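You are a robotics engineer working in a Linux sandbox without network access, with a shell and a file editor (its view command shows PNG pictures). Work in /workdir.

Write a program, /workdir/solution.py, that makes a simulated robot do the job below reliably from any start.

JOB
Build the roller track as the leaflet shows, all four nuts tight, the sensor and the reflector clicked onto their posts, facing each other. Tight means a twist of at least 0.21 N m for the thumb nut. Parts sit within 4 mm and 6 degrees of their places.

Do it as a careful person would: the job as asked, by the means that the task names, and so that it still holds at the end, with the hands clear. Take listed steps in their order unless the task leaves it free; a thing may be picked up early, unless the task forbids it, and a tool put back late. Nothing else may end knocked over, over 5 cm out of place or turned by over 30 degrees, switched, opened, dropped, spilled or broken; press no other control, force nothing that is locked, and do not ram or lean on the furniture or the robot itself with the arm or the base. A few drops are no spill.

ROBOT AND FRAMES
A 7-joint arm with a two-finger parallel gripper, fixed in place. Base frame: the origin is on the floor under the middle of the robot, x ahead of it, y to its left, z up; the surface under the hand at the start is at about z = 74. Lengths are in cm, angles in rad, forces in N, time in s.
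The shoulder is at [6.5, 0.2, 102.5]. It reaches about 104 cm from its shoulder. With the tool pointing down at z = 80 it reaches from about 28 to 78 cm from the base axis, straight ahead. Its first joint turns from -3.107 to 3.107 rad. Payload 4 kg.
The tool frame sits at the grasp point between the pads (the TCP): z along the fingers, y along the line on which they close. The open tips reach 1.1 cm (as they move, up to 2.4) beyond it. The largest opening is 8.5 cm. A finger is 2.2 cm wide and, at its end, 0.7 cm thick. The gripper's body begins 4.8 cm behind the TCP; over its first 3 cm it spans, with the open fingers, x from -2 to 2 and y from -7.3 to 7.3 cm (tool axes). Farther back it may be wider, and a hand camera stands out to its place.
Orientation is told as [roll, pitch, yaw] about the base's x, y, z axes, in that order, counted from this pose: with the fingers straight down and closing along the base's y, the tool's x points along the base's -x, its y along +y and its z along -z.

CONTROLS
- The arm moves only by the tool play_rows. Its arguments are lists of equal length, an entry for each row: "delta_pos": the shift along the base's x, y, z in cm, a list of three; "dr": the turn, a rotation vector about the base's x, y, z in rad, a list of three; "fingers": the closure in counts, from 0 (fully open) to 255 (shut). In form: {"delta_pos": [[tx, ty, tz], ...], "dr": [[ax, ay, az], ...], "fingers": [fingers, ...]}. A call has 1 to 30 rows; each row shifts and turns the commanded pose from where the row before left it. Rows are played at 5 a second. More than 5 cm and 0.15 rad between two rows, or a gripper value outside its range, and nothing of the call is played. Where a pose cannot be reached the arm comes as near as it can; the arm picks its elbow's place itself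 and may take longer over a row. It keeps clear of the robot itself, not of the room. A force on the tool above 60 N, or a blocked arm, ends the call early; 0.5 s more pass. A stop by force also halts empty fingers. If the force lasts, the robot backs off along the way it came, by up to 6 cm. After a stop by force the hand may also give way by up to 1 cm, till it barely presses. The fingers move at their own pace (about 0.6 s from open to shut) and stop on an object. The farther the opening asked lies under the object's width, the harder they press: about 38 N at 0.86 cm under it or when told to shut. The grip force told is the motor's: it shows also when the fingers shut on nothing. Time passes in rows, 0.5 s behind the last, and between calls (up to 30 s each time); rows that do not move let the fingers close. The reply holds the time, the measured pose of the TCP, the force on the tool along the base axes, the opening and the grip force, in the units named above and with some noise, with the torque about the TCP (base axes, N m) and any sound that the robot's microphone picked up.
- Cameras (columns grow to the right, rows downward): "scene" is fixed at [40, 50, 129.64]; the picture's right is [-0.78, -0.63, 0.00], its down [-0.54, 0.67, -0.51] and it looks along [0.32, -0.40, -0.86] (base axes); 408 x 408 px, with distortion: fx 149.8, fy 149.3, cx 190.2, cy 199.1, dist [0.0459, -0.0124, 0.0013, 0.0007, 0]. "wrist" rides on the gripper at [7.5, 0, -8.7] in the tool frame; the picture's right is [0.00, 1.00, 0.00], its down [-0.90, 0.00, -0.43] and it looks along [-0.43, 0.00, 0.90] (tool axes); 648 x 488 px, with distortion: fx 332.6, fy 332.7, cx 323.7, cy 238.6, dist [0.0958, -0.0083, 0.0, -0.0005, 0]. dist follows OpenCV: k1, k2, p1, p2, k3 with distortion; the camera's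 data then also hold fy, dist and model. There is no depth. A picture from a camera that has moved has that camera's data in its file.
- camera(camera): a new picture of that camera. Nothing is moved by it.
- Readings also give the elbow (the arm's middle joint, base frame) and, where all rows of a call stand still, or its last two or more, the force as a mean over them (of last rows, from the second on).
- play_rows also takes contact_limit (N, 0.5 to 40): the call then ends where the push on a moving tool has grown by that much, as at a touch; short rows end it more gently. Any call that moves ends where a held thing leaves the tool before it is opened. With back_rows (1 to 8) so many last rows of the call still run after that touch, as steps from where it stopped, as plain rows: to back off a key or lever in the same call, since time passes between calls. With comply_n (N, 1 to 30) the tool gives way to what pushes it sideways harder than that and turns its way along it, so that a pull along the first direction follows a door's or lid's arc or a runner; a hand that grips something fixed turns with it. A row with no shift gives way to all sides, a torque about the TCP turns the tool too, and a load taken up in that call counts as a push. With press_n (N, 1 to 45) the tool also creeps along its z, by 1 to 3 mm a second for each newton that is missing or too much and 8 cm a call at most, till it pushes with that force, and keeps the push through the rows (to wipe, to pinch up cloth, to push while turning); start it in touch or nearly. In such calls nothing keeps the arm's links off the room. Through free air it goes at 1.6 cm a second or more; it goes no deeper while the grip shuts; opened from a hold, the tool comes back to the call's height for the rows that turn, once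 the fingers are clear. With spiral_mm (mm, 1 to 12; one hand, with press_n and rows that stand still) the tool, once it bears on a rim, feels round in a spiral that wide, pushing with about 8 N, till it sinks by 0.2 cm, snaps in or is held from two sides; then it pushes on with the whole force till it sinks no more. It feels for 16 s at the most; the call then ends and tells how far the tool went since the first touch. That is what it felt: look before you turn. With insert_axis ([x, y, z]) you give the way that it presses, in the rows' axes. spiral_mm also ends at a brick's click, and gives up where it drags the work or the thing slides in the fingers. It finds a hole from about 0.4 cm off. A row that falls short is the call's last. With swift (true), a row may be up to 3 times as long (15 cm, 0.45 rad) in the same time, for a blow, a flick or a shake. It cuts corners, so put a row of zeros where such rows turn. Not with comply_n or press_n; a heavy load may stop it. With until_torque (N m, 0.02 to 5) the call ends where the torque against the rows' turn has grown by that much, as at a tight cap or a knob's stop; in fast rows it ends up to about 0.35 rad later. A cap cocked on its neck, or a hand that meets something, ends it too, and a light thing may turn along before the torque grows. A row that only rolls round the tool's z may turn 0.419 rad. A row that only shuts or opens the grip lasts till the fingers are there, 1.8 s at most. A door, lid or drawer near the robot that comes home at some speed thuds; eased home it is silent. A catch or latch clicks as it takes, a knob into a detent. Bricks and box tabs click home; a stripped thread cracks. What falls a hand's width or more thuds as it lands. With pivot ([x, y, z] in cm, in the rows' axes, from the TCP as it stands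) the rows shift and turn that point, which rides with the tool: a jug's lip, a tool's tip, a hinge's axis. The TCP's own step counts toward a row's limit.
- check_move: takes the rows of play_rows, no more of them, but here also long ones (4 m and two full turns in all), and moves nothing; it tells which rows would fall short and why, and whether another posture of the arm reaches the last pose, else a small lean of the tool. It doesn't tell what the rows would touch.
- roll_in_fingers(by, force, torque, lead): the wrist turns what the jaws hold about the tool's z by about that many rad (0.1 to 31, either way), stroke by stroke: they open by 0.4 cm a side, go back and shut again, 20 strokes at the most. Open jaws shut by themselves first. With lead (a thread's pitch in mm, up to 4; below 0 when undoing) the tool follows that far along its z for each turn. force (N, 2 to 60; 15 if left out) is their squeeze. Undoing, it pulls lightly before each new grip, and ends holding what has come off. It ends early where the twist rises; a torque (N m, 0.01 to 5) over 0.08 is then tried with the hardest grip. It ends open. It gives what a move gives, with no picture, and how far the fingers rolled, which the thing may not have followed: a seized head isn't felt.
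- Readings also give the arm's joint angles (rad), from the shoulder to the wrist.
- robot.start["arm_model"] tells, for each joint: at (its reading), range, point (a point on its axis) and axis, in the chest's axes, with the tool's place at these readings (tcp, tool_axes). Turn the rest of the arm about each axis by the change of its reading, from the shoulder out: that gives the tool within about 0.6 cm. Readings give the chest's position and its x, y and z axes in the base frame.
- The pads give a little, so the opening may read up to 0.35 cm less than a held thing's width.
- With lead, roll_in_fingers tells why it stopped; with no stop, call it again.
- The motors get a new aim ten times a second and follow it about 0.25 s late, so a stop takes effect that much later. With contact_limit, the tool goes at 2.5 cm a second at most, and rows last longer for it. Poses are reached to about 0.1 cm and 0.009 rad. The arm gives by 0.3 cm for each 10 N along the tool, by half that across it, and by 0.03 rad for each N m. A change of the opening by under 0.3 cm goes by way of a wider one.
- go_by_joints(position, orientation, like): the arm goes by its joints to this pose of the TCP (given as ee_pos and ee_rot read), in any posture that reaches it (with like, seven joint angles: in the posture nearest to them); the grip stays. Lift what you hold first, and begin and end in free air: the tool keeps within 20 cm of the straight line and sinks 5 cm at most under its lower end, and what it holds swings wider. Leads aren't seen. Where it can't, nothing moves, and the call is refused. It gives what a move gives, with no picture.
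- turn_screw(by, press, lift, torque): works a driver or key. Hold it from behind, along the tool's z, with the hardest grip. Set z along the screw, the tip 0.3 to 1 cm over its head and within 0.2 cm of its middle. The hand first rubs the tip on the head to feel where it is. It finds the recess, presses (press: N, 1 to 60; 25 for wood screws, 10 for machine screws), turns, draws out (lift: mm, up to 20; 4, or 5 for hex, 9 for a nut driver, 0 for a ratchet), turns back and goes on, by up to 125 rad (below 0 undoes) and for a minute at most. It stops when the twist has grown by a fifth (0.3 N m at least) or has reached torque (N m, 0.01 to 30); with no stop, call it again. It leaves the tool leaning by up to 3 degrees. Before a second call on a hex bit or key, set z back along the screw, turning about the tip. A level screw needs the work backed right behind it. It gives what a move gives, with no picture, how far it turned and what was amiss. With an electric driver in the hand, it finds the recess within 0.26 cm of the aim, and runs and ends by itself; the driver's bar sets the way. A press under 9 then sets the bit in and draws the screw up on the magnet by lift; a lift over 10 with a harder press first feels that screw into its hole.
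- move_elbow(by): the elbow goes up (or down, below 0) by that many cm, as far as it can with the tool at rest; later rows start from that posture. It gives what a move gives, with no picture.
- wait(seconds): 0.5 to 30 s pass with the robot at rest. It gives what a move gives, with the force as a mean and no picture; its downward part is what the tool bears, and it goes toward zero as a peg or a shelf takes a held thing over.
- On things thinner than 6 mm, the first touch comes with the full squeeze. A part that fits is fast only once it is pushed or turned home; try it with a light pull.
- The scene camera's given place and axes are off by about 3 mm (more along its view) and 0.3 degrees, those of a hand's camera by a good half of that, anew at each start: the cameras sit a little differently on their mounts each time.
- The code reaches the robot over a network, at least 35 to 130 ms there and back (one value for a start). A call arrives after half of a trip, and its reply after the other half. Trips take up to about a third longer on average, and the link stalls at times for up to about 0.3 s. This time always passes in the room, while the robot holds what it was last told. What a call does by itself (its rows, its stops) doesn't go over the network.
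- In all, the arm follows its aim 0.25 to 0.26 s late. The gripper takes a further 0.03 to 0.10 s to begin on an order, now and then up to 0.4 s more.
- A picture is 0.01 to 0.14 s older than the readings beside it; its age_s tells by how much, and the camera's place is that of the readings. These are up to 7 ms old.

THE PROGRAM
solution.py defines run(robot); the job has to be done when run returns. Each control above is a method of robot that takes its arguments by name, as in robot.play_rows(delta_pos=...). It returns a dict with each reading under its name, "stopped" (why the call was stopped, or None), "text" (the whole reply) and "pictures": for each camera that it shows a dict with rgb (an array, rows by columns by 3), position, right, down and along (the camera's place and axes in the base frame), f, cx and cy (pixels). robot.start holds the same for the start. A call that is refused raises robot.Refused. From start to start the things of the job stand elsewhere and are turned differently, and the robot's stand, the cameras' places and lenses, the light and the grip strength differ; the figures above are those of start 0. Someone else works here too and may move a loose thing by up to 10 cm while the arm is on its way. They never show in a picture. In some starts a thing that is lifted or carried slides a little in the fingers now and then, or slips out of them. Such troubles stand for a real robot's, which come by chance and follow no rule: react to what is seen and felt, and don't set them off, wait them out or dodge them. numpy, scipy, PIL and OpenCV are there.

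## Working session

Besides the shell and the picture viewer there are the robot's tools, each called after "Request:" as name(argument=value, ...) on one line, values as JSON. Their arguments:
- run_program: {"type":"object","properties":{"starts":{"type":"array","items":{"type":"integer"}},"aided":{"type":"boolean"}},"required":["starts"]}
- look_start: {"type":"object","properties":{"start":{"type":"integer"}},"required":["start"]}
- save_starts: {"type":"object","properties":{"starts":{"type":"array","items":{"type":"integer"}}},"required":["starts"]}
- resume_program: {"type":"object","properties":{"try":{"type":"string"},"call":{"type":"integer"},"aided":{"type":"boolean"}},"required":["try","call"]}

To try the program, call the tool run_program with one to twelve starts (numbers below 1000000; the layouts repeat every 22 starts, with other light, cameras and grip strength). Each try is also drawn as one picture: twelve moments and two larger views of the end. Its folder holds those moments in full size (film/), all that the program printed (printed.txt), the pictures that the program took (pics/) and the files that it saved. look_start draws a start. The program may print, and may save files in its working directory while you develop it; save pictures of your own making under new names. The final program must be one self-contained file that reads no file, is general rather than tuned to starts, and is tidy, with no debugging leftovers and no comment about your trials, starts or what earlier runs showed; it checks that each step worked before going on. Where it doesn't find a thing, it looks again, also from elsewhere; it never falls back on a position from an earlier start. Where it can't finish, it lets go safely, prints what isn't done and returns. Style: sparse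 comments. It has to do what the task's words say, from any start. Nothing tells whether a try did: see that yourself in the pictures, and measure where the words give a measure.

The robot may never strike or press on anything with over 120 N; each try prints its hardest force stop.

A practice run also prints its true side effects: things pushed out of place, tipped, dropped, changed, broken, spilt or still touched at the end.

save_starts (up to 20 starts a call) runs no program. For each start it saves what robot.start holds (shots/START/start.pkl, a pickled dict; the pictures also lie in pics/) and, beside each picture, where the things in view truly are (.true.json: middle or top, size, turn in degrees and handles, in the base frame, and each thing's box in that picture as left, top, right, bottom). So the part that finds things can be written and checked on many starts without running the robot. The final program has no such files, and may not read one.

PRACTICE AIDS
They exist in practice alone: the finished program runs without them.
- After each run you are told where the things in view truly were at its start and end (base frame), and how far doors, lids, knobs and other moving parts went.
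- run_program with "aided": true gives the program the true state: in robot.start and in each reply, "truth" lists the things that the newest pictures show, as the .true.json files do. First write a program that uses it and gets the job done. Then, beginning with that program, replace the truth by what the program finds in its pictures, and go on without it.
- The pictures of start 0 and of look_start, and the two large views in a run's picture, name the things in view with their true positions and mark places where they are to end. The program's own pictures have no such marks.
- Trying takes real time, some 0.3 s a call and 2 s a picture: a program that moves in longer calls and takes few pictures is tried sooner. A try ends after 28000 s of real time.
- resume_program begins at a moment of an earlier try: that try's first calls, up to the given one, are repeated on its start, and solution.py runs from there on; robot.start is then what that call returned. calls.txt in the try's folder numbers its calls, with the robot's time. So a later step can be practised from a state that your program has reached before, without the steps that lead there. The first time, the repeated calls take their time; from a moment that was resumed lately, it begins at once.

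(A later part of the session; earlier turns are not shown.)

View /workdir/view/a.png

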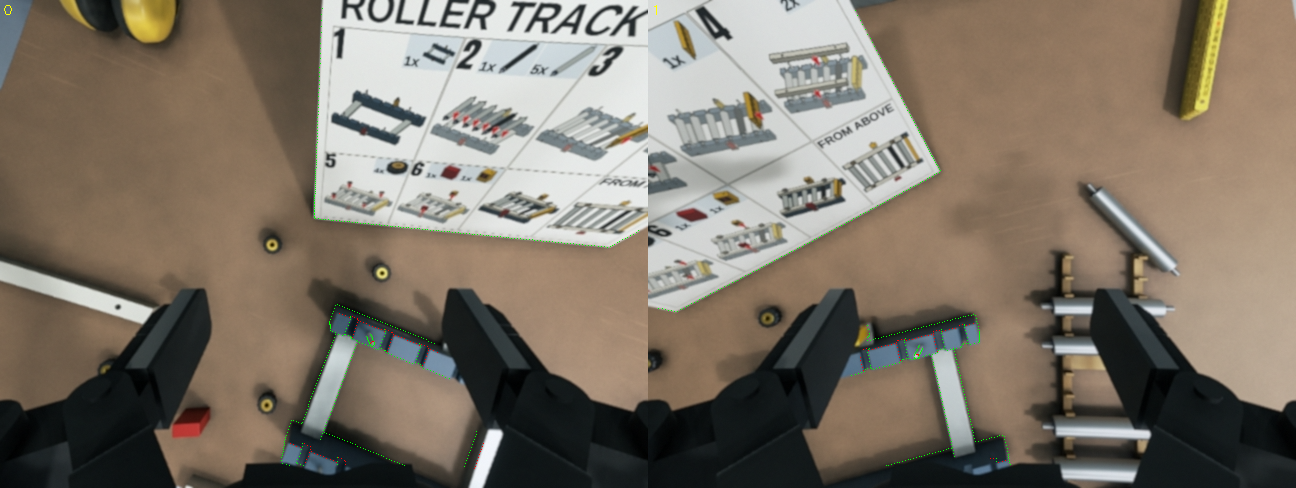

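```bash
cd /workdir && ls && ls src tools runs view && wc -l src/*.py && cat src/a_geometry.py src/b_parts.py
```

```text
pics
runs
shots
solution.py
src
start0
tools
view
runs:
002_start1
004_start0
005_start0
006_start0
006_start22
007_start1
007_start10
007_start13
007_start3
007_start5
007_start6
007_start8
007_start9
008_start0
009_start0
009_start22
010_start0
011_start0
011_start1
011_start10
011_start2
011_start3
011_start4
011_start5
011_start6
011_start7
011_start8
011_start9
012_start0
012_start1
012_start11
012_start12
012_start2
012_start3
012_start4
012_start5
012_start6
012_start9

src:
a_geometry.py
b_parts.py
c_vision.py

tools:
base0.py
base1.py
colstat.py
data.py
fitframe.py
fitframe2.py
fitparts.py
fitparts2.py
geo.py
layout.py
lib.py
mont.py
probe_collect.py
probe_mech1.py
probe_mech2.py
show.py
t_dims.py
t_frame.py

view:
a.png
all.py
b.png
c.png
cal0.pkl
cal1.pkl
cal10.pkl
cal11.pkl
cal12.pkl
cal2.pkl
cal3.pkl
cal4.pkl
cal5.pkl
cal6.pkl
cal7.pkl
cal8.pkl
cal9.pkl
layouts.png
  143 src/a_geometry.py
   54 src/b_parts.py
  228 src/c_vision.py
  425 total
"""Builds the roller track of the leaflet. Lengths in cm, angles in rad; poses are 4x4 matrices."""
import itertools

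import cv2
import numpy as np
from numpy import pi
from numpy.linalg import inv, norm
from scipy.spatial.transform import Rotation

PALE, DARK, BLUE, YELLOW, RED, GREEN = range(6)
X, Y, Z = np.eye(3)


# ---------------------------------------------------------------- geometry

def shift(x=0, y=0, z=0):
    pose = np.eye(4)
    pose[:3, 3] = x, y, z
    return pose


def turn(x=0, y=0, z=0):
    pose = np.eye(4)
    pose[:3, :3] = cv2.Rodrigues(np.array([x, y, z], float))[0]
    return pose


def nudge(step):
    return shift(*step[:3]) @ turn(*step[3:])


def apply(pose, points):
    return points @ pose[:3, :3].T + pose[:3, 3]


def rotation_vector(pose):
    return Rotation.from_matrix(pose[:3, :3]).as_rotvec()


def heading(vector):
    return np.arctan2(vector[1], vector[0])


def wrap(angle):
    return (angle + pi) % (2 * pi) - pi


def ramp(value, low, high):
    return np.clip((value - low) / (high - low), 0, 1)


class Solid:
    """A box, or a round rod if an axis is given. A mark is only drawn on a face."""

    def __init__(self, colour, centre, size, axis=None, mark=False):
        self.colour, self.mark, self.round = colour, mark, axis is not None
        self.centre, self.half = np.array(centre, float), np.array(size, float) / 2
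        u, v, w = np.roll(np.eye(3), -1 - (axis if self.round else int(np.argmin(size))), axis=0)
        sides = 4 if not self.round else 24 if self.half @ u > 0.5 else 12
        angles = 2 * pi / sides * np.arange(sides)[:, None]
        normals = np.cos(angles) * u + np.sin(angles) * v
        ring = normals + np.roll(normals, 1, axis=0)
        ring = self.half * (ring / norm(ring[0]) * 1.005 if self.round else ring)
        low, high = self.centre + ring - self.half * w, self.centre + ring + self.half * w
        self.corners = np.vstack([low, high])
        self.normals = np.vstack([normals, -w, w])
        self.levels = (self.corners @ self.normals.T).max(axis=0)
        self.edges = []
        for i in range(sides):
            j = (i + 1) % sides
            self.edges += [(low[i], low[j], normals[i], -w, False), (high[i], high[j], normals[i], w, False)]
            if not mark:
                self.edges.append((low[i], high[i], normals[i - 1], normals[i], self.round))

    def contains(self, points):
        return (points @ self.normals.T < self.levels).all(axis=1)


class Shape:
    """A rigid thing made of solids; the first one gives its main colour.

    rest: height of its origin on the bench; spread: how far off a rough pose may be;
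    turns: how many turns about its upright look alike from above without being so.
    """

    def __init__(self, name, solids, rest, spread=(0.6, 0.6, 0.03, 0, 0, 0.04), turns=1):
        self.name, self.solids, self.colour = name, solids, solids[0].colour
        self.rest, self.spread, self.turns = rest, spread, turns
        self.bulk = [solid for solid in solids if not solid.mark]
        self.corners = np.vstack([solid.corners for solid in self.bulk])
        self.normals = np.vstack([solid.normals for solid in self.bulk])
        self.levels = np.concatenate([solid.levels for solid in self.bulk])
        self.first_face = np.cumsum([0] + [len(solid.levels) for solid in self.bulk[:-1]])
        rows = []
        for solid in solids:
            for a, b, n1, n2, smooth in solid.edges:
                count = max(1, int(norm(b - a) / 0.4))
                points = a + (b - a) * ((np.arange(count) + 0.5) / count)[:, None]
                for other in self.bulk:
                    if other is not solid and not solid.mark:
                        for side in (n1 + n2, n1 - n2, n2 - n1):
                            points = points[~other.contains(points + 0.02 * side)]
                rows += [np.r_[p, (b - a) / norm(b - a), n1, n2, smooth, solid.mark, solid.colour] for p in points]
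        self.edges = np.array(rows)

    def hides(self, points, eye):
        rays = (eye - points) @ self.normals.T + 1e-9
        reach = (self.levels - 0.03 - points @ self.normals.T) / rays
        enter = np.maximum.reduceat(np.where(rays < 0, reach, 0), self.first_face, axis=1)
        leave = np.minimum.reduceat(np.where(rays > 0, reach, 1), self.first_face, axis=1)
        return (leave > np.maximum(enter, 0)).any(axis=1)

    def outline(self, eye):
        """Edge points seen from the eye: point, tangent, outward way, colour, whether on the silhouette."""
        points, tangent, n1, n2 = self.edges[:, :12].reshape(-1, 4, 3).transpose(1, 0, 2)
        smooth, mark = self.edges[:, 12:14].T > 0
        sight = eye - points
        sight /= norm(sight, axis=1)[:, None]
        c1, c2 = (sight * n1).sum(axis=1), (sight * n2).sum(axis=1)
        rim = (c1 > 0) != (c2 > 0)
        shown = np.where(mark, c2 > 0.2, rim | (~smooth & (np.minimum(c1, c2) > 0.15)))
        shown &= norm(np.cross(sight, tangent), axis=1) > 0.2
        shown[shown] = ~self.hides(points[shown], eye)
        outward = np.where(mark[:, None], n1, n1 + n2)
        return points[shown], tangent[shown], outward[shown], self.edges[shown, 14].astype(int), (rim | mark)[shown]

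    def distance(self, points):
        """Roughly how far outside the shape each point lies."""
        return np.min([(abs(points - solid.centre) - solid.half).max(axis=-1) for solid in self.bulk], axis=0)


class Thing:
    def __init__(self, shape, pose, quality=1.0):
        self.shape, self.pose, self.quality = shape, pose, quality

    @property
    def place(self):
        return self.pose[:3, 3]

    def distance(self, points):
        return self.shape.distance(apply(inv(self.pose), points))


# ---------------------------------------------------------------- the kit

# Frame axes: x towards the end stop, y towards the yellow post, z up from the bench.
SLOTS = -13.9 + 5.0 * np.arange(6)
BRAKE_SLOT = 4
STOP_SLOT = 14.4
STUDS = (-11.4, 8.6)
POST_X, POST_Y, POST_TOP = 0.6, 12.4, 6.78
BAR_Y, BAR_TOP, STUD_TOP = 9.0, 5.35, 8.9


def frame_shape():
    solids = []
    cuts = np.r_[-16.4, np.add.outer(SLOTS, (-0.55, 0.55)).ravel(), STOP_SLOT - 0.5, STOP_SLOT + 0.5, 16.4]
    for side, colour in ((1, YELLOW), (-1, RED)):
        y = side * BAR_Y
        solids.append(Solid(BLUE, (0, y, 2.17), (32.8, 2.6, 4.34)))
        solids += [Solid(BLUE, ((a + b) / 2, y, BAR_TOP - 0.6), (b - a, 2.6, 1.2)) for a, b in cuts.reshape(-1, 2)]
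        solids += [Solid(PALE, (x, y, 7), (0.58, 0.58, 3.7), 2) for x in STUDS]
        solids.append(Solid(colour, (POST_X, side * POST_Y, POST_TOP - 2.1), (1.6, 1.6, 4.2)))
        solids.append(Solid(PALE, (POST_X, side * POST_Y, 7.2), (0.8, 0.8, 1.2)))
        solids.append(Solid(PALE, (side * 12 - 1.4, 0, 1.07), (3, 15.6, 2.14)))
    return Shape('frame', solids, 0, turns=2)


def roller_shape(name, colour):
    solids = [Solid(colour, (0, 0, 0), (15, 2.5, 2.5), 0), Solid(PALE, (0, 0, 0), (18.2, 0.8, 0.8), 0)]
    return Shape(name, solids, 1.8, (0.8, 0.5, 0.6, 0, 0.06, 0.04))


FRAME = frame_shape()
STEEL = roller_shape('steel roller', PALE)
BRAKE = roller_shape('brake roller', DARK)
STOP = Shape('end stop', [Solid(YELLOW, (0, 0, 0), (15, 1.8, 5.5)),
                          Solid(YELLOW, (0, 0, -1.55), (18.4, 0.6, 2.4))], 2.75)
RAIL = Shape('guide rail', [Solid(PALE, (0, 0, 0), (29, 2.4, 2.2)),
                            Solid(DARK, (-10, 0, 0), (0.8, 0.8, 2.2), 2, mark=True),
                            Solid(DARK, (10, 0, 0), (0.8, 0.8, 2.2), 2, mark=True)], 1.1)
NUT = Shape('thumb nut', [Solid(DARK, (0, 0, 0.17), (2.75, 2.75, 1.1), 2),
                          Solid(DARK, (0, 0, -0.6), (1.8, 1.8, 0.55), 2),
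                          Solid(YELLOW, (0, 0, 0.78), (1.6, 1.6, 0.18), 2),
                          Solid(DARK, (0, 0, 0), (0.65, 0.65, 1.74), 2, mark=True)], 0.87, (0.5, 0.5, 0.03, 0, 0, 0))
SENSOR = Shape('light sensor', [Solid(YELLOW, (0, 0, 0), (3, 2.2, 4.2)),
                                Solid(DARK, (0, 1.4, 0.9), (0.7, 0.8, 0.7), 1),
                                Solid(DARK, (0, -1.1, 0.6), (2.3, 0.02, 2.3), mark=True),
                                Solid(GREEN, (0.7, 0.15, 2.12), (0.4, 0.4, 0.1), 2, mark=True)],
               2.1, (0.5, 0.5, 0.03, 0, 0, 0.25), 4)
REFLECTOR = Shape('reflector', [Solid(RED, (0, 0, 0), (3.6, 1.8, 4.2)),
                                Solid(PALE, (0, 0.9, 0.5), (3, 0.02, 2.6), mark=True)],
                  2.1, (0.5, 0.5, 0.03, 0, 0, 0.25), 4)
LEAFLET = Shape('leaflet', [Solid(PALE, (0, 0.2, 14.85), (42, 0.4, 29.7))], 0)
GOOD_FIT = 0.3
```

```bash
cd /workdir && cat src/c_vision.py && cat tools/lib.py tools/data.py
```

```text
# ---------------------------------------------------------------- pictures

def finger_reach(width):
    """How far the finger tips stand beyond the TCP at this opening."""
    return np.sqrt(5.715 ** 2 - (width / 2 - 0.5) ** 2) - 3.27


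def gripper_pieces(width):
    """Corner points of the convex pieces of the gripper, in tool axes."""
    y, z = width / 2, finger_reach(width)
    outlines = ((1.1, ((y, z), (y + 0.75, z), (y + 0.75, z - 3.8), (y, z - 3.8))),
                (1.1, ((y + 0.5, z - 0.9), (y + 1.1, z - 1.3), (y + 1.7, z - 3.8), (y + 0.5, z - 3.8))),
                (1.9, ((y + 0.15, z - 4), (y + 1.5, z - 3.8), (y + 3.1, z - 4.7), (6.9, -7.5), (0.7, -8))),
                (3.7, ((0, -6.6), (4.3, -6.6), (4.3, -13), (0, -13))))
    return [np.array([(x, side * a, b) for x in (-half, half) for a, b in outline])
            for side in (-1, 1) for half, outline in outlines]


class Lens:
    """What holds for all pictures of the hand camera: its error of mounting and the bench's hue."""

    def __init__(self):
        self.mount = np.eye(4)
        self.margin = 31
        self.bench_hue = None


class Picture:
    def __init__(self, data, lens, tool, width):
        self.lens, self.tool = lens, tool
        u, _, v = np.linalg.svd(np.c_[data['right'], data['down'], data['along']])
        self.told_pose = shift(*data['position'])
        self.told_pose[:3, :3] = u @ v
        self.focal = np.array([data['f'], data.get('fy', data['f'])])
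        self.middle = np.array([data['cx'], data['cy']])
        self.distortion = data.get('dist', np.zeros(5))
        self.rgb = cv2.GaussianBlur(np.asarray(data['rgb'], np.float32), (0, 0), 0.7)
        self.size = np.array(self.rgb.shape[1::-1])
        self.free = self.unmasked([apply(tool, piece) for piece in gripper_pieces(width)], lens.margin)
        self.tints = self.classify()

    @property
    def pose(self):
        return self.told_pose @ self.lens.mount

    def classify(self):
        """Share of each colour class in each pixel, judged against the bench."""
        logs = np.log(self.rgb + 6)
        red, blue, light = logs[..., 0] - logs[..., 1], logs[..., 2] - logs[..., 1], logs.mean(axis=2)
        if self.lens.bench_hue is None:
            warm = self.free & (red - blue > 0.25) & (blue > -0.6) & (red < 0.5)
            self.lens.bench_hue = np.median(red[warm]), np.median(blue[warm])
        red, blue = red - self.lens.bench_hue[0], blue - self.lens.bench_hue[1]
        bench = self.free & (np.hypot(red, blue) < 0.08)
        light = light - np.percentile(light[bench if bench.mean() > 0.02 else self.free], 60)
        cool = (blue - red) / 2
        grey = ramp(cool, 0.08, 0.15) * ramp(cool, 0.36, 0.29)
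        tints = (grey * ramp(light, -0.8, -0.3),
                 ramp(cool, 0.04, 0.14) * ramp(cool, 0.42, 0.34) * ramp(light, -0.1, -0.5),
                 ramp(cool, 0.28, 0.35) * ramp(blue, 0.1, 0.2),
                 ramp(blue, -0.15, -0.45) * ramp(abs(red + 0.05), 0.45, 0.3),
                 ramp(red, 0.15, 0.4),
                 ramp(red, -0.25, -0.45) * ramp(blue, 0.15, 0))
        return (255 * np.array(tints)).astype(np.uint8)

    def project(self, points):
        q = apply(inv(self.pose), points)
        x, y = np.moveaxis(np.clip(q[..., :2] / np.maximum(q[..., 2:], 0.05), -1.6, 1.6), -1, 0)
        k1, k2, p1, p2, k3 = self.distortion
        r = x * x + y * y
        gain = 1 + r * (k1 + r * (k2 + r * k3))
        bent = x * gain + 2 * p1 * x * y + p2 * (r + 2 * x * x), y * gain + p1 * (r + 2 * y * y) + 2 * p2 * x * y
        return np.stack(bent, axis=-1) * self.focal + self.middle

    def unmasked(self, pieces, margin):
        """The pixels that none of these convex pieces covers."""
        mask = np.zeros(self.size[::-1], np.uint8)
        for corners in pieces:
            pairs = np.array(list(itertools.combinations(corners[::1 + len(corners) // 20], 2)))
            dense = np.concatenate([pairs[:, 0] + s * (pairs[:, 1] - pairs[:, 0]) for s in (0, 0.3, 0.7, 1)])
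            cv2.fillConvexPoly(mask, cv2.convexHull(np.int32(self.project(dense).round())), 1)
        mask[[0, -1]] = mask[:, [0, -1]] = 1
        return cv2.dilate(mask, np.ones((margin, margin), np.uint8)) == 0

    def at(self, image, pixels):
        column, row = np.moveaxis(np.clip(pixels + 0.5, 0, self.size - 1).astype(int), -1, 0)
        return image[..., row, column]

    def edge_samples(self, shape, pose, others):
        """Where the shape's edges fall, and how they move with its pose and with the camera's mount."""
        camera = self.pose
        eye = camera[:3, 3]
        local, tangent, outward, colour, rim = shape.outline(apply(inv(pose), eye))
        points = apply(pose, local)
        pixels = self.project(points)
        keep = self.at(self.free, pixels)
        for other in others:
            back = inv(other.pose)
            keep[keep] = ~other.shape.hides(apply(back, points[keep]), apply(back, eye))
        local, tangent, outward, colour, rim, points, pixels = (
            a[keep] for a in (local, tangent, outward, colour, rim, points, pixels))
        slopes = np.stack([(self.project(points + 0.01 * axis) - pixels) / 0.01 for axis in pose[:3, :3].T], axis=2)
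        normal = np.einsum('nij,nj->ni', slopes, tangent)[:, ::-1] * (1, -1)
        normal /= norm(normal, axis=1)[:, None]
        normal *= np.where(np.einsum('ni,nij,nj->n', normal, slopes, outward) < 0, -1, 1)[:, None]
        pull = np.einsum('ni,nij->nj', normal, slopes)
        push = -pull @ pose[:3, :3].T @ camera[:3, :3]
        jacobian = np.c_[pull, np.cross(local, pull), push, np.cross(apply(inv(camera), points), push)]
        return pixels, normal, colour, rim, jacobian

    def edge_scores(self, pixels, normal, colour, rim, span):
        """Along each normal, in half pixels: how well an edge there suits the colour, and its exact offset."""
        offsets = np.arange(-2 * span - 6, 2 * span + 7) / 2
        spots = (pixels[:, None] + offsets[:, None] * normal[:, None]).astype(np.float32)
        rgb = cv2.remap(self.rgb, spots, None, cv2.INTER_CUBIC, borderMode=cv2.BORDER_REPLICATE)
        slope = norm(rgb[:, 7:-3] - rgb[:, 3:-7], axis=2)
        before, slope, after = slope[:, :-2], slope[:, 1:-1], slope[:, 2:]
        peak = (slope > before) & (slope >= after) & self.at(self.free, spots[:, 6:-6])
        exact = offsets[6:-6] + 0.25 * (before - after) / np.minimum(before - 2 * slope + after, -1e-3)
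        column, row = np.moveaxis(np.clip(spots + 0.5, 0, self.size - 1).astype(int), -1, 0)
        tint = self.tints[colour[:, None], row, column] / 255
        inner, outer = np.maximum(tint[:, :-12], tint[:, 3:-9]), np.minimum(tint[:, 12:], tint[:, 9:-3])
        suits = np.where(rim[:, None], (0.25 + 0.75 * inner) * (1 - 0.6 * outer), 0.1 + 0.25 * (inner + outer))
        contrast = ramp((slope - 3) / (rgb[:, 6:-6].mean(axis=2) + 30), 0, 0.2)
        return peak * contrast * suits, exact


def fit(shape, pose, pictures, spread, others=(), mount_spread=(0,) * 6):
    """Moves the shape, within the spread along and about its own axes, until its edges lie on the pictures'."""
    spread = np.r_[spread, mount_spread]
    rng = np.random.default_rng(0)
    moved = np.zeros(12)
    for search in (1, 0.25, 0, 0):
        samples = [(picture, *picture.edge_samples(shape, pose, others)) for picture in pictures]
        samples = [sample for sample in samples if len(sample[1])]
        if sum(len(sample[1]) for sample in samples) < 12:
            return Thing(shape, pose, 0.0)
        jacobian = np.vstack([sample[5] for sample in samples]) * spread
        span = int(np.clip(2 * search * np.percentile(norm(jacobian, axis=1), 95), 3, 45))
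        scores, exact = map(np.vstack, zip(*[sample[0].edge_scores(*sample[1:5], span) for sample in samples]))
        step = coarse_step(scores, jacobian, moved, search, rng) if search else np.zeros(12)
        for width in (1.5, 1.0, 0.7, 0.7):
            misses = exact - (jacobian @ step)[:, None]
            weights = scores / (1 + (misses / width) ** 2) ** 2
            best = np.arange(len(scores)), weights.argmax(axis=1)
            weighted = jacobian.T * weights[best] * 0.5
            step += np.linalg.solve(weighted @ jacobian + np.eye(12), weighted @ misses[best] - moved - step)
        moved += step
        pose = pose @ nudge((step * spread)[:6])
        pictures[0].lens.mount = pictures[0].lens.mount @ nudge((step * spread)[6:])
    found = (scores * ramp(abs(misses), 2, 1)).max(axis=1)
    colours, rim = (np.concatenate([sample[k] for sample in samples]) for k in (3, 4))
    weights = np.where(rim, 1, 0.3) / np.sqrt(np.bincount(colours)[colours])
    return Thing(shape, pose, float(found @ weights / weights.sum()))


def coarse_step(scores, jacobian, moved, search, rng):
    """Cross-entropy search for the step that brings most edge points onto good edges."""
    chosen = slice(None, None, 1 + len(scores) // 500)
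    scores, jacobian = scores[chosen].astype(np.float32), jacobian[chosen]
    middle, rows = scores.shape[1] // 2, np.arange(len(scores))
    steps = search * rng.standard_normal((500, 12))
    for share in (0.12, 0.08, 0.05, 0.03, 0.02):
        blur = max(2.0, share * middle)
        soft = cv2.GaussianBlur(scores, (2 * int(3 * blur) + 1, 1), blur, borderType=cv2.BORDER_CONSTANT)
        soft = np.minimum(soft * blur * 2.5, cv2.dilate(scores, np.ones((1, 2 * int(3 * blur) + 1))))
        columns = np.clip(middle + 0.5 + 2 * steps @ jacobian.T, 0, 2 * middle).astype(int)
        merit = soft[rows, columns].mean(axis=1) - 0.002 * ((steps + moved) ** 2).sum(axis=1)
        elite = steps[np.argsort(-merit)[:30]]
        mixes = rng.integers(0, 30, (2, 270))
        steps = np.vstack([elite, elite[mixes[0] // 2] + 0.5 * rng.standard_normal((270, 1)) * (
            elite[mixes[1]] - elite[mixes[0]]) + 0.3 * elite.std(axis=0) * rng.standard_normal((270, 12))])
    return elite[0]


def candidates(shape, pictures, known, bench, centre, radius):
    """Poses at which the shape's footprint best matches its colour in a top view made from the pictures."""
    cell = 0.5
    line = np.arange(-radius, radius + cell, cell)
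    height = bench + shape.rest + (shape.solids[0].centre[2] if shape is not LEAFLET else 1)
    grid = np.stack(np.broadcast_arrays(centre[0] + line, centre[1] + line[:, None], height), axis=2)
    covers = [apply(thing.pose, solid.corners) for thing in known for solid in thing.shape.bulk]
    total, views = np.zeros((2, *grid.shape[:2]), np.float32)
    for picture in pictures:
        pixels = picture.project(grid)
        tint = picture.tints[shape.colour]
        if shape is NUT:
            tint = np.maximum(tint, picture.tints[YELLOW])
        seen = picture.at(picture.free & picture.unmasked(covers, 3), pixels)
        total += seen * picture.at(cv2.blur(tint, (3, 3)), pixels) / 255
        views += seen
    top_view = total / np.maximum(views, 1)
    reach = int(norm(shape.corners[:, :2], axis=1).max() / cell) + 4
    offsets = np.arange(-reach, reach + 1) * cell
    plane = np.stack(np.broadcast_arrays(offsets, offsets[:, None], 0), axis=2)
    footprint = [solid for solid in shape.bulk if solid.colour == shape.colour][:None if shape is FRAME else 1]
    best, best_yaw = np.zeros((2, *top_view.shape))
    for yaw in np.linspace(0, pi, 1 if shape is NUT else 3 * reach // 2, endpoint=False):
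        local = apply(turn(z=-yaw), plane)
        outside = np.min([(abs(local - s.centre) - s.half)[..., :2].max(axis=2) for s in footprint], axis=0)
        inner, ring = ramp(outside, 0.1, -0.4), ramp(outside, 0.3, 0.8) * ramp(outside, 1.8, 1.3)
        response = cv2.filter2D(top_view, -1, inner / inner.sum() - ring / ring.sum(), borderType=cv2.BORDER_CONSTANT)
        best_yaw[response > best] = yaw
        best = np.maximum(best, response)
    while best.max() > 0.25:
        peak = np.unravel_index(best.argmax(), best.shape)
        pose = shift(*grid[peak][:2], bench + shape.rest) @ turn(z=best_yaw[peak])
        yield pose
        half = abs(shape.corners).max(axis=0)
        best[(abs(apply(inv(pose), grid))[..., :2] < (0.8 * half[0] + 1, half[1] + 1)).all(axis=2)] = 0


def refit(shape, pose, pictures, others, turns=1, slack=1.0):
    """The best fit of a resting thing near this pose, tried in several turns about its upright."""
    spread = slack * np.array(shape.spread)
    tries = [fit(shape, pose @ turn(z=2 * pi * k / turns), pictures, spread, others) for k in range(turns)]
    return max(tries, key=lambda thing: thing.quality)


def detect(shape, count, pictures, known, bench, centre, radius):
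    found = []
    for pose in itertools.islice(candidates(shape, pictures, known, bench, centre, radius), count + 4):
        thing = refit(shape, pose, pictures, known, shape.turns)
        if thing.quality > GOOD_FIT and all(other.distance(thing.place) > 0.5 for other in found + list(known)):
            found.append(thing)
    return sorted(found, key=lambda thing: -thing.quality)[:count]


import sys,glob,types,os
sys.path.insert(0,'/workdir/tools')
from data import *; from mont import mont
exec(compile(''.join(open(f).read() for f in sorted(glob.glob('/workdir/src/*.py'))),'/workdir/view/all.py','exec'))
open('/workdir/view/all.py','w').write(''.join(open(f).read() for f in sorted(glob.glob('/workdir/src/*.py'))))
import time,json,pickle
def toolof(st):
    T=shift(*st['ee_pos']); T[:3,:3]=Rotation.from_euler('xyz',st['ee_rot']).as_matrix()@np.diag([-1.,1,-1]); return T
def pic(s,lens):
    p=Picture(s['pictures']['wrist'],lens,toolof(s['state']),s['state']['grip_width']); p.raw=s['pictures']['wrist']['rgb']; p.tag=s.get('tag'); p.truth=s.get('truth'); return p
SH_={s.name:s for s in (STEEL,BRAKE,STOP,RAIL,NUT,SENSOR,REFLECTOR)}; SH_['track frame']=FRAME
def tthing(t):
    n=t['name']; T=shift(*t['centre'])@turn(z=np.radians(t['yaw']))
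    if n=='track frame': T[2,3]=74
    if n=='end stop': T=T@turn(z=pi/2)
    if n=='light sensor': T=T@shift(y=-.33)
    return Thing(SH_[n],T)
def draw(p,things,s=1,crop=None,mask=False):
    im=cv2.resize(np.uint8(getattr(p,'raw',p.rgb))[...,::-1],None,fx=s,fy=s,interpolation=cv2.INTER_CUBIC); U=[]
    if mask:
        for c in cv2.findContours(np.uint8(p.free),cv2.RETR_LIST,cv2.CHAIN_APPROX_NONE)[0]: cv2.polylines(im,[np.int32(c*s)],True,(255,0,255))
    for t in things:
        px,_,_,rim,_=p.edge_samples(t.shape,t.pose,[o for o in things if o is not t]); U.append(px)
        for a,r in zip(px,rim): cv2.circle(im,tuple(int(v) for v in((a+.5)*s-.5).round()),int(s>1.5),(0,255,0) if r else (0,0,255),-1)
    if crop and len(U[0]):
        a=np.maximum((U[0].min(0)-crop)*s,0).astype(int); b=((U[0].max(0)+crop)*s).astype(int); im=im[a[1]:b[1],a[0]:b[0]]
    return im
import pickle,glob,os
def survey(n):
    for d in ('011','012','013','014'):
        f=f'/workdir/runs/{d}_start{n}/shots.pkl'
        if os.path.exists(f): return pickle.load(open(f,'rb'))
```

```bash
cd /workdir && cat tools/base1.py tools/t_frame.py tools/mont.py && cat solution.py | tail -80
```

```text
import numpy as np, pickle, time, cv2
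from scipy.spatial.transform import Rotation as Rot
R0=np.diag([-1.,1,-1])
def rpy2R(r): return Rot.from_euler('xyz',r).as_matrix()@R0
def rv(v): return Rot.from_rotvec(v).as_matrix()
def Rz(a): return rv([0,0,a])
def Ry(a): return rv([0,a,0])
def wrap(a): return (a+np.pi)%(2*np.pi)-np.pi
SH=np.array([6.,0,102.48]); L1,L2,L3=42.08,31.43,30.95
def ik(p,R):
    w=p-L3*R[:,2]-SH; d=np.linalg.norm(w)
    j1=np.arctan2(w[1],w[0])
    j4=np.arccos(np.clip((d*d-L1*L1-L2*L2)/(2*L1*L2),-1,1))
    j2=np.arctan2(np.hypot(w[0],w[1]),w[2])-np.arctan2(L2*np.sin(j4),L1+L2*np.cos(j4))
    W=(Rz(j1)@Ry(j2+j4)).T@R@np.diag([-1.,-1,1])
    a,b,c=Rot.from_matrix(W).as_euler('ZYZ')
    return np.array([j1,j2,0,j4,-a,b,-c]),d
CAM=np.array([7.5,0,-8.67]); ALONG=np.array([-0.43,0,0.903])
class Arm:
    def __init__(s,robot):
        s.r=robot; s.last=robot.start; s.g=0; s.shots=[]; s.sync()
    def sync(s):
        s.p=np.array(s.last['ee_pos']); s.R=rpy2R(s.last['ee_rot'])
    def jump(s,p,R):
        q,d=ik(p,R)
        s.last=s.r.go_by_joints(position=list(map(float,p)),orientation=Rot.from_matrix(R@R0).as_euler('xyz').tolist(),like=q.tolist())
        s.p,s.R=np.array(p,float),R
        return s.last
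    def go(s,p,R=None,g=None,step=4.5,**kw):
        if g is not None: s.g=g
        R=s.R if R is None else R; p=np.array(p,float)
        d=p-s.p; w=Rot.from_matrix(R@s.R.T).as_rotvec()
        n=int(max(1,np.ceil(np.linalg.norm(d)/step),np.ceil(np.linalg.norm(w)/0.14)))
        s.p,s.R=p,R
        for k in range(0,n,30):
            m=min(30,n-k)
            o=s.last=s.r.play_rows(delta_pos=[(d/n).tolist()]*m,dr=[(w/n).tolist()]*m,fingers=[s.g]*m,**kw)
            if o['stopped']: s.sync(); break
        return o
    def shot(s,cam='wrist'):
        o=s.r.camera(camera=cam); o['state']={k:v for k,v in s.last.items() if k not in('truth','pictures')}; s.shots.append(o); return o
    def save(s,name='shots.pkl'): pickle.dump(s.shots,open(name,'wb'))
    def pr(s,t=''):
        o=s.last
        print(t,o['time'],'err',np.round(o['ee_pos']-s.p,2),np.round(Rot.from_matrix(rpy2R(o['ee_rot'])@s.R.T).as_rotvec(),3),'F',o['force'],'w',o['grip_width'],o['stopped'],o['joint angles'])
def lookat(a,pt,dist,yaw,pitch=0.,up=0.,jump=False):
    R=rpy2R([0,pitch,yaw])
    d=Rot.from_rotvec([0,up,0]).apply(ALONG)
    p=np.array(pt)-R@(CAM+d*dist)
    if p[2]<85.5: print('low',p); p[2]=85.5
    (a.jump if jump else a.go)(p,R); a.pr(ik(p,R)[0].round(2))
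    a.last=a.r.wait(seconds=0.5); a.shot()
from lib import *
for n in eval(sys.argv[1]):
    S=survey(n); L=Lens(); t0=time.time(); P=[pic(s,L) for s in S[:11]]; t1=time.time()
    T=[tthing(t) for t in S[0]['truth0']]; F0=T[0]
    f=detect(FRAME,1,P[1:2],[],74,(40,0),80)[0]; q0=f.quality; t2=time.time()
    f=fit(FRAME,f.pose,[P[1]]+P[7:11],(.3,.3,.1,0,0,.01),mount_spread=(.15,.15,.15,.003,.003,.003)); t3=time.time()
    m1=L.mount.copy()
    g=fit(FRAME,f.pose,P,(.1,.1,.3,0,0,.005),mount_spread=(.1,.1,.15,.003,.003,.003))
    e=inv(F0.pose)@f.pose; e2=inv(F0.pose)@g.pose
    print(n,'q %.2f %.2f'%(q0,f.quality),e[:3,3].round(2),'%.3f'%rotation_vector(e)[2],m1[:3,3].round(2),rotation_vector(m1).round(3),'|',e2[:3,3].round(2),L.mount[:3,3].round(2),(inv(P[1].tool)@P[1].told_pose)[:3,3].round(1),'t %.1f %.1f %.1f'%(t1-t0,t2-t1,t3-t2))
    pickle.dump((f.pose,m1),open(f'view/cal{n}.pkl','wb'))
import sys, cv2, numpy as np
def mont(files, out, cols=2, scale=1.0, labels=None):
    ims=[cv2.imread(f) if isinstance(f,str) else f for f in files]
    ims=[cv2.resize(i,None,fx=scale,fy=scale,interpolation=cv2.INTER_CUBIC if scale>1 else cv2.INTER_AREA) for i in ims]
    h=max(i.shape[0] for i in ims); w=max(i.shape[1] for i in ims)
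    rows=(len(ims)+cols-1)//cols
    M=np.zeros((rows*h,cols*w,3),np.uint8)
    for k,i in enumerate(ims):
        i=i.copy()
        lab=labels[k] if labels else (files[k][-28:] if isinstance(files[k],str) else str(k))
        cv2.putText(i,str(lab),(3,14),0,0.45,(0,255,255),1)
        M[k//cols*h:k//cols*h+i.shape[0],k%cols*w:k%cols*w+i.shape[1]]=i
    cv2.imwrite(out,M)
if __name__=='__main__':
    mont(sys.argv[4:],sys.argv[1],int(sys.argv[2]),float(sys.argv[3]))
import numpy as np, pickle, time, cv2
from scipy.spatial.transform import Rotation as Rot
R0=np.diag([-1.,1,-1])
def rpy2R(r): return Rot.from_euler('xyz',r).as_matrix()@R0
def rv(v): return Rot.from_rotvec(v).as_matrix()
def Rz(a): return rv([0,0,a])
def Ry(a): return rv([0,a,0])
def wrap(a): return (a+np.pi)%(2*np.pi)-np.pi
SH=np.array([6.,0,102.48]); L1,L2,L3=42.08,31.43,30.95
def ik(p,R):
    w=p-L3*R[:,2]-SH; d=np.linalg.norm(w)
    j1=np.arctan2(w[1],w[0])
    j4=np.arccos(np.clip((d*d-L1*L1-L2*L2)/(2*L1*L2),-1,1))
    j2=np.arctan2(np.hypot(w[0],w[1]),w[2])-np.arctan2(L2*np.sin(j4),L1+L2*np.cos(j4))
    W=(Rz(j1)@Ry(j2+j4)).T@R@np.diag([-1.,-1,1])
    a,b,c=Rot.from_matrix(W).as_euler('ZYZ')
    return np.array([j1,j2,0,j4,-a,b,-c]),d
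CAM=np.array([7.5,0,-8.67]); ALONG=np.array([-0.43,0,0.903])
class Arm:
    def __init__(s,robot):
        s.r=robot; s.last=robot.start; s.g=0; s.shots=[]; s.sync()
    def sync(s):
        s.p=np.array(s.last['ee_pos']); s.R=rpy2R(s.last['ee_rot'])
    def jump(s,p,R):
        q,d=ik(p,R)
        s.last=s.r.go_by_joints(position=list(map(float,p)),orientation=Rot.from_matrix(R@R0).as_euler('xyz').tolist(),like=q.tolist())
        s.p,s.R=np.array(p,float),R
        return s.last
    def go(s,p,R=None,g=None,step=4.5,**kw):
        if g is not None: s.g=g
        R=s.R if R is None else R; p=np.array(p,float)
        d=p-s.p; w=Rot.from_matrix(R@s.R.T).as_rotvec()
        n=int(max(1,np.ceil(np.linalg.norm(d)/step),np.ceil(np.linalg.norm(w)/0.14)))
        s.p,s.R=p,R
        for k in range(0,n,30):
            m=min(30,n-k)
            o=s.last=s.r.play_rows(delta_pos=[(d/n).tolist()]*m,dr=[(w/n).tolist()]*m,fingers=[s.g]*m,**kw)
            if o['stopped']: s.sync(); break
        return o
    def shot(s,cam='wrist'):
        o=s.r.camera(camera=cam); o['state']={k:v for k,v in s.last.items() if k not in('truth','pictures')}; s.shots.append(o); return o
    def save(s,name='shots.pkl'): pickle.dump(s.shots,open(name,'wb'))
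    def pr(s,t=''):
        o=s.last
        print(t,o['time'],'err',np.round(o['ee_pos']-s.p,2),np.round(Rot.from_matrix(rpy2R(o['ee_rot'])@s.R.T).as_rotvec(),3),'F',o['force'],'w',o['grip_width'],o['stopped'],o['joint angles'])
def lookat(a,pt,dist,yaw,pitch=0.,up=0.,jump=False):
    R=rpy2R([0,pitch,yaw])
    d=Rot.from_rotvec([0,up,0]).apply(ALONG)
    p=np.array(pt)-R@(CAM+d*dist)
    if p[2]<85.5: print('low',p); p[2]=85.5
    (a.jump if jump else a.go)(p,R); a.pr(ik(p,R)[0].round(2))
    a.last=a.r.wait(seconds=0.5); a.shot()
def pose(az,tilt,spin): return Rz(az)@Ry(-tilt)@Rz(np.pi+spin)@R0
def swing(a,p,R):
    q0,_=ik(a.p,a.R); q1,_=ik(p,R)
    n=int(abs(q1[6]-q0[6])+abs(q1[0]-q0[0]))+1; p0=a.p.copy(); R0_=a.R.copy()
    def dec(p,R,q):
        az=q[0]; d=Rz(-az)@(p-SH); t=Rz(-az)@R[:,2]; ax=np.cross([0,0,-1],t); ax=ax/max(np.linalg.norm(ax),1e-9)*np.arccos(min(1,-t[2]))
        M=rv(-ax)@Rz(-az)@R; return np.r_[az,d,ax,np.arctan2(M[1,0],M[0,0])]
    u,v=dec(p0,R0_,q0),dec(p,R,q1)
    for k in range(1,n+1):
        w=u+(v-u)*k/n; a.go(SH+Rz(w[0])@w[1:4],Rz(w[0])@rv(w[4:7])@Rz(np.pi+w[7])@R0)

def run(robot):
    a=Arm(robot); pi=np.pi; T=robot.start['truth']
    F=[t for t in T if t['name']=='track frame'][0]; c=np.array(F['centre']); az=np.arctan2(c[1],c[0]-6)
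    a0=np.arctan2(a.p[1],a.p[0]-6)
    for r,z,d in((52,10,0),(56,12,-.5),(56,12,.5),(45,0,0),(60,20,0)):
        try: a.jump(SH+Rz(a0+d)@[r,0,z],pose(a0+d,.38,0)); break
        except robot.Refused: print('refused',r,z,d)
    for k,(d,r) in enumerate(((-.8,33),(0,33),(.8,33),(.9,65),(.3,65),(-.3,65),(-.9,65))):
        p=SH+Rz(az+d)@[r,0,10.5]; R=pose(az+d,0.44,0)
        swing(a,p,R); a.shot()['tag']='survey'
    for spin in(-2.3,-.8,.8,2.3):
        R=pose(az,0,spin); p=c+R@[2,0,-19]; swing(a,p,R); a.shot()['tag']='frame'
    swing(a,SH+Rz(az)@[np.hypot(c[0]-6,c[1])+3,-6,-2],pose(az,0.8,0)); a.shot()['tag']='leaflet'
    for s in a.shots: s['truth0']=T
    a.save()
```

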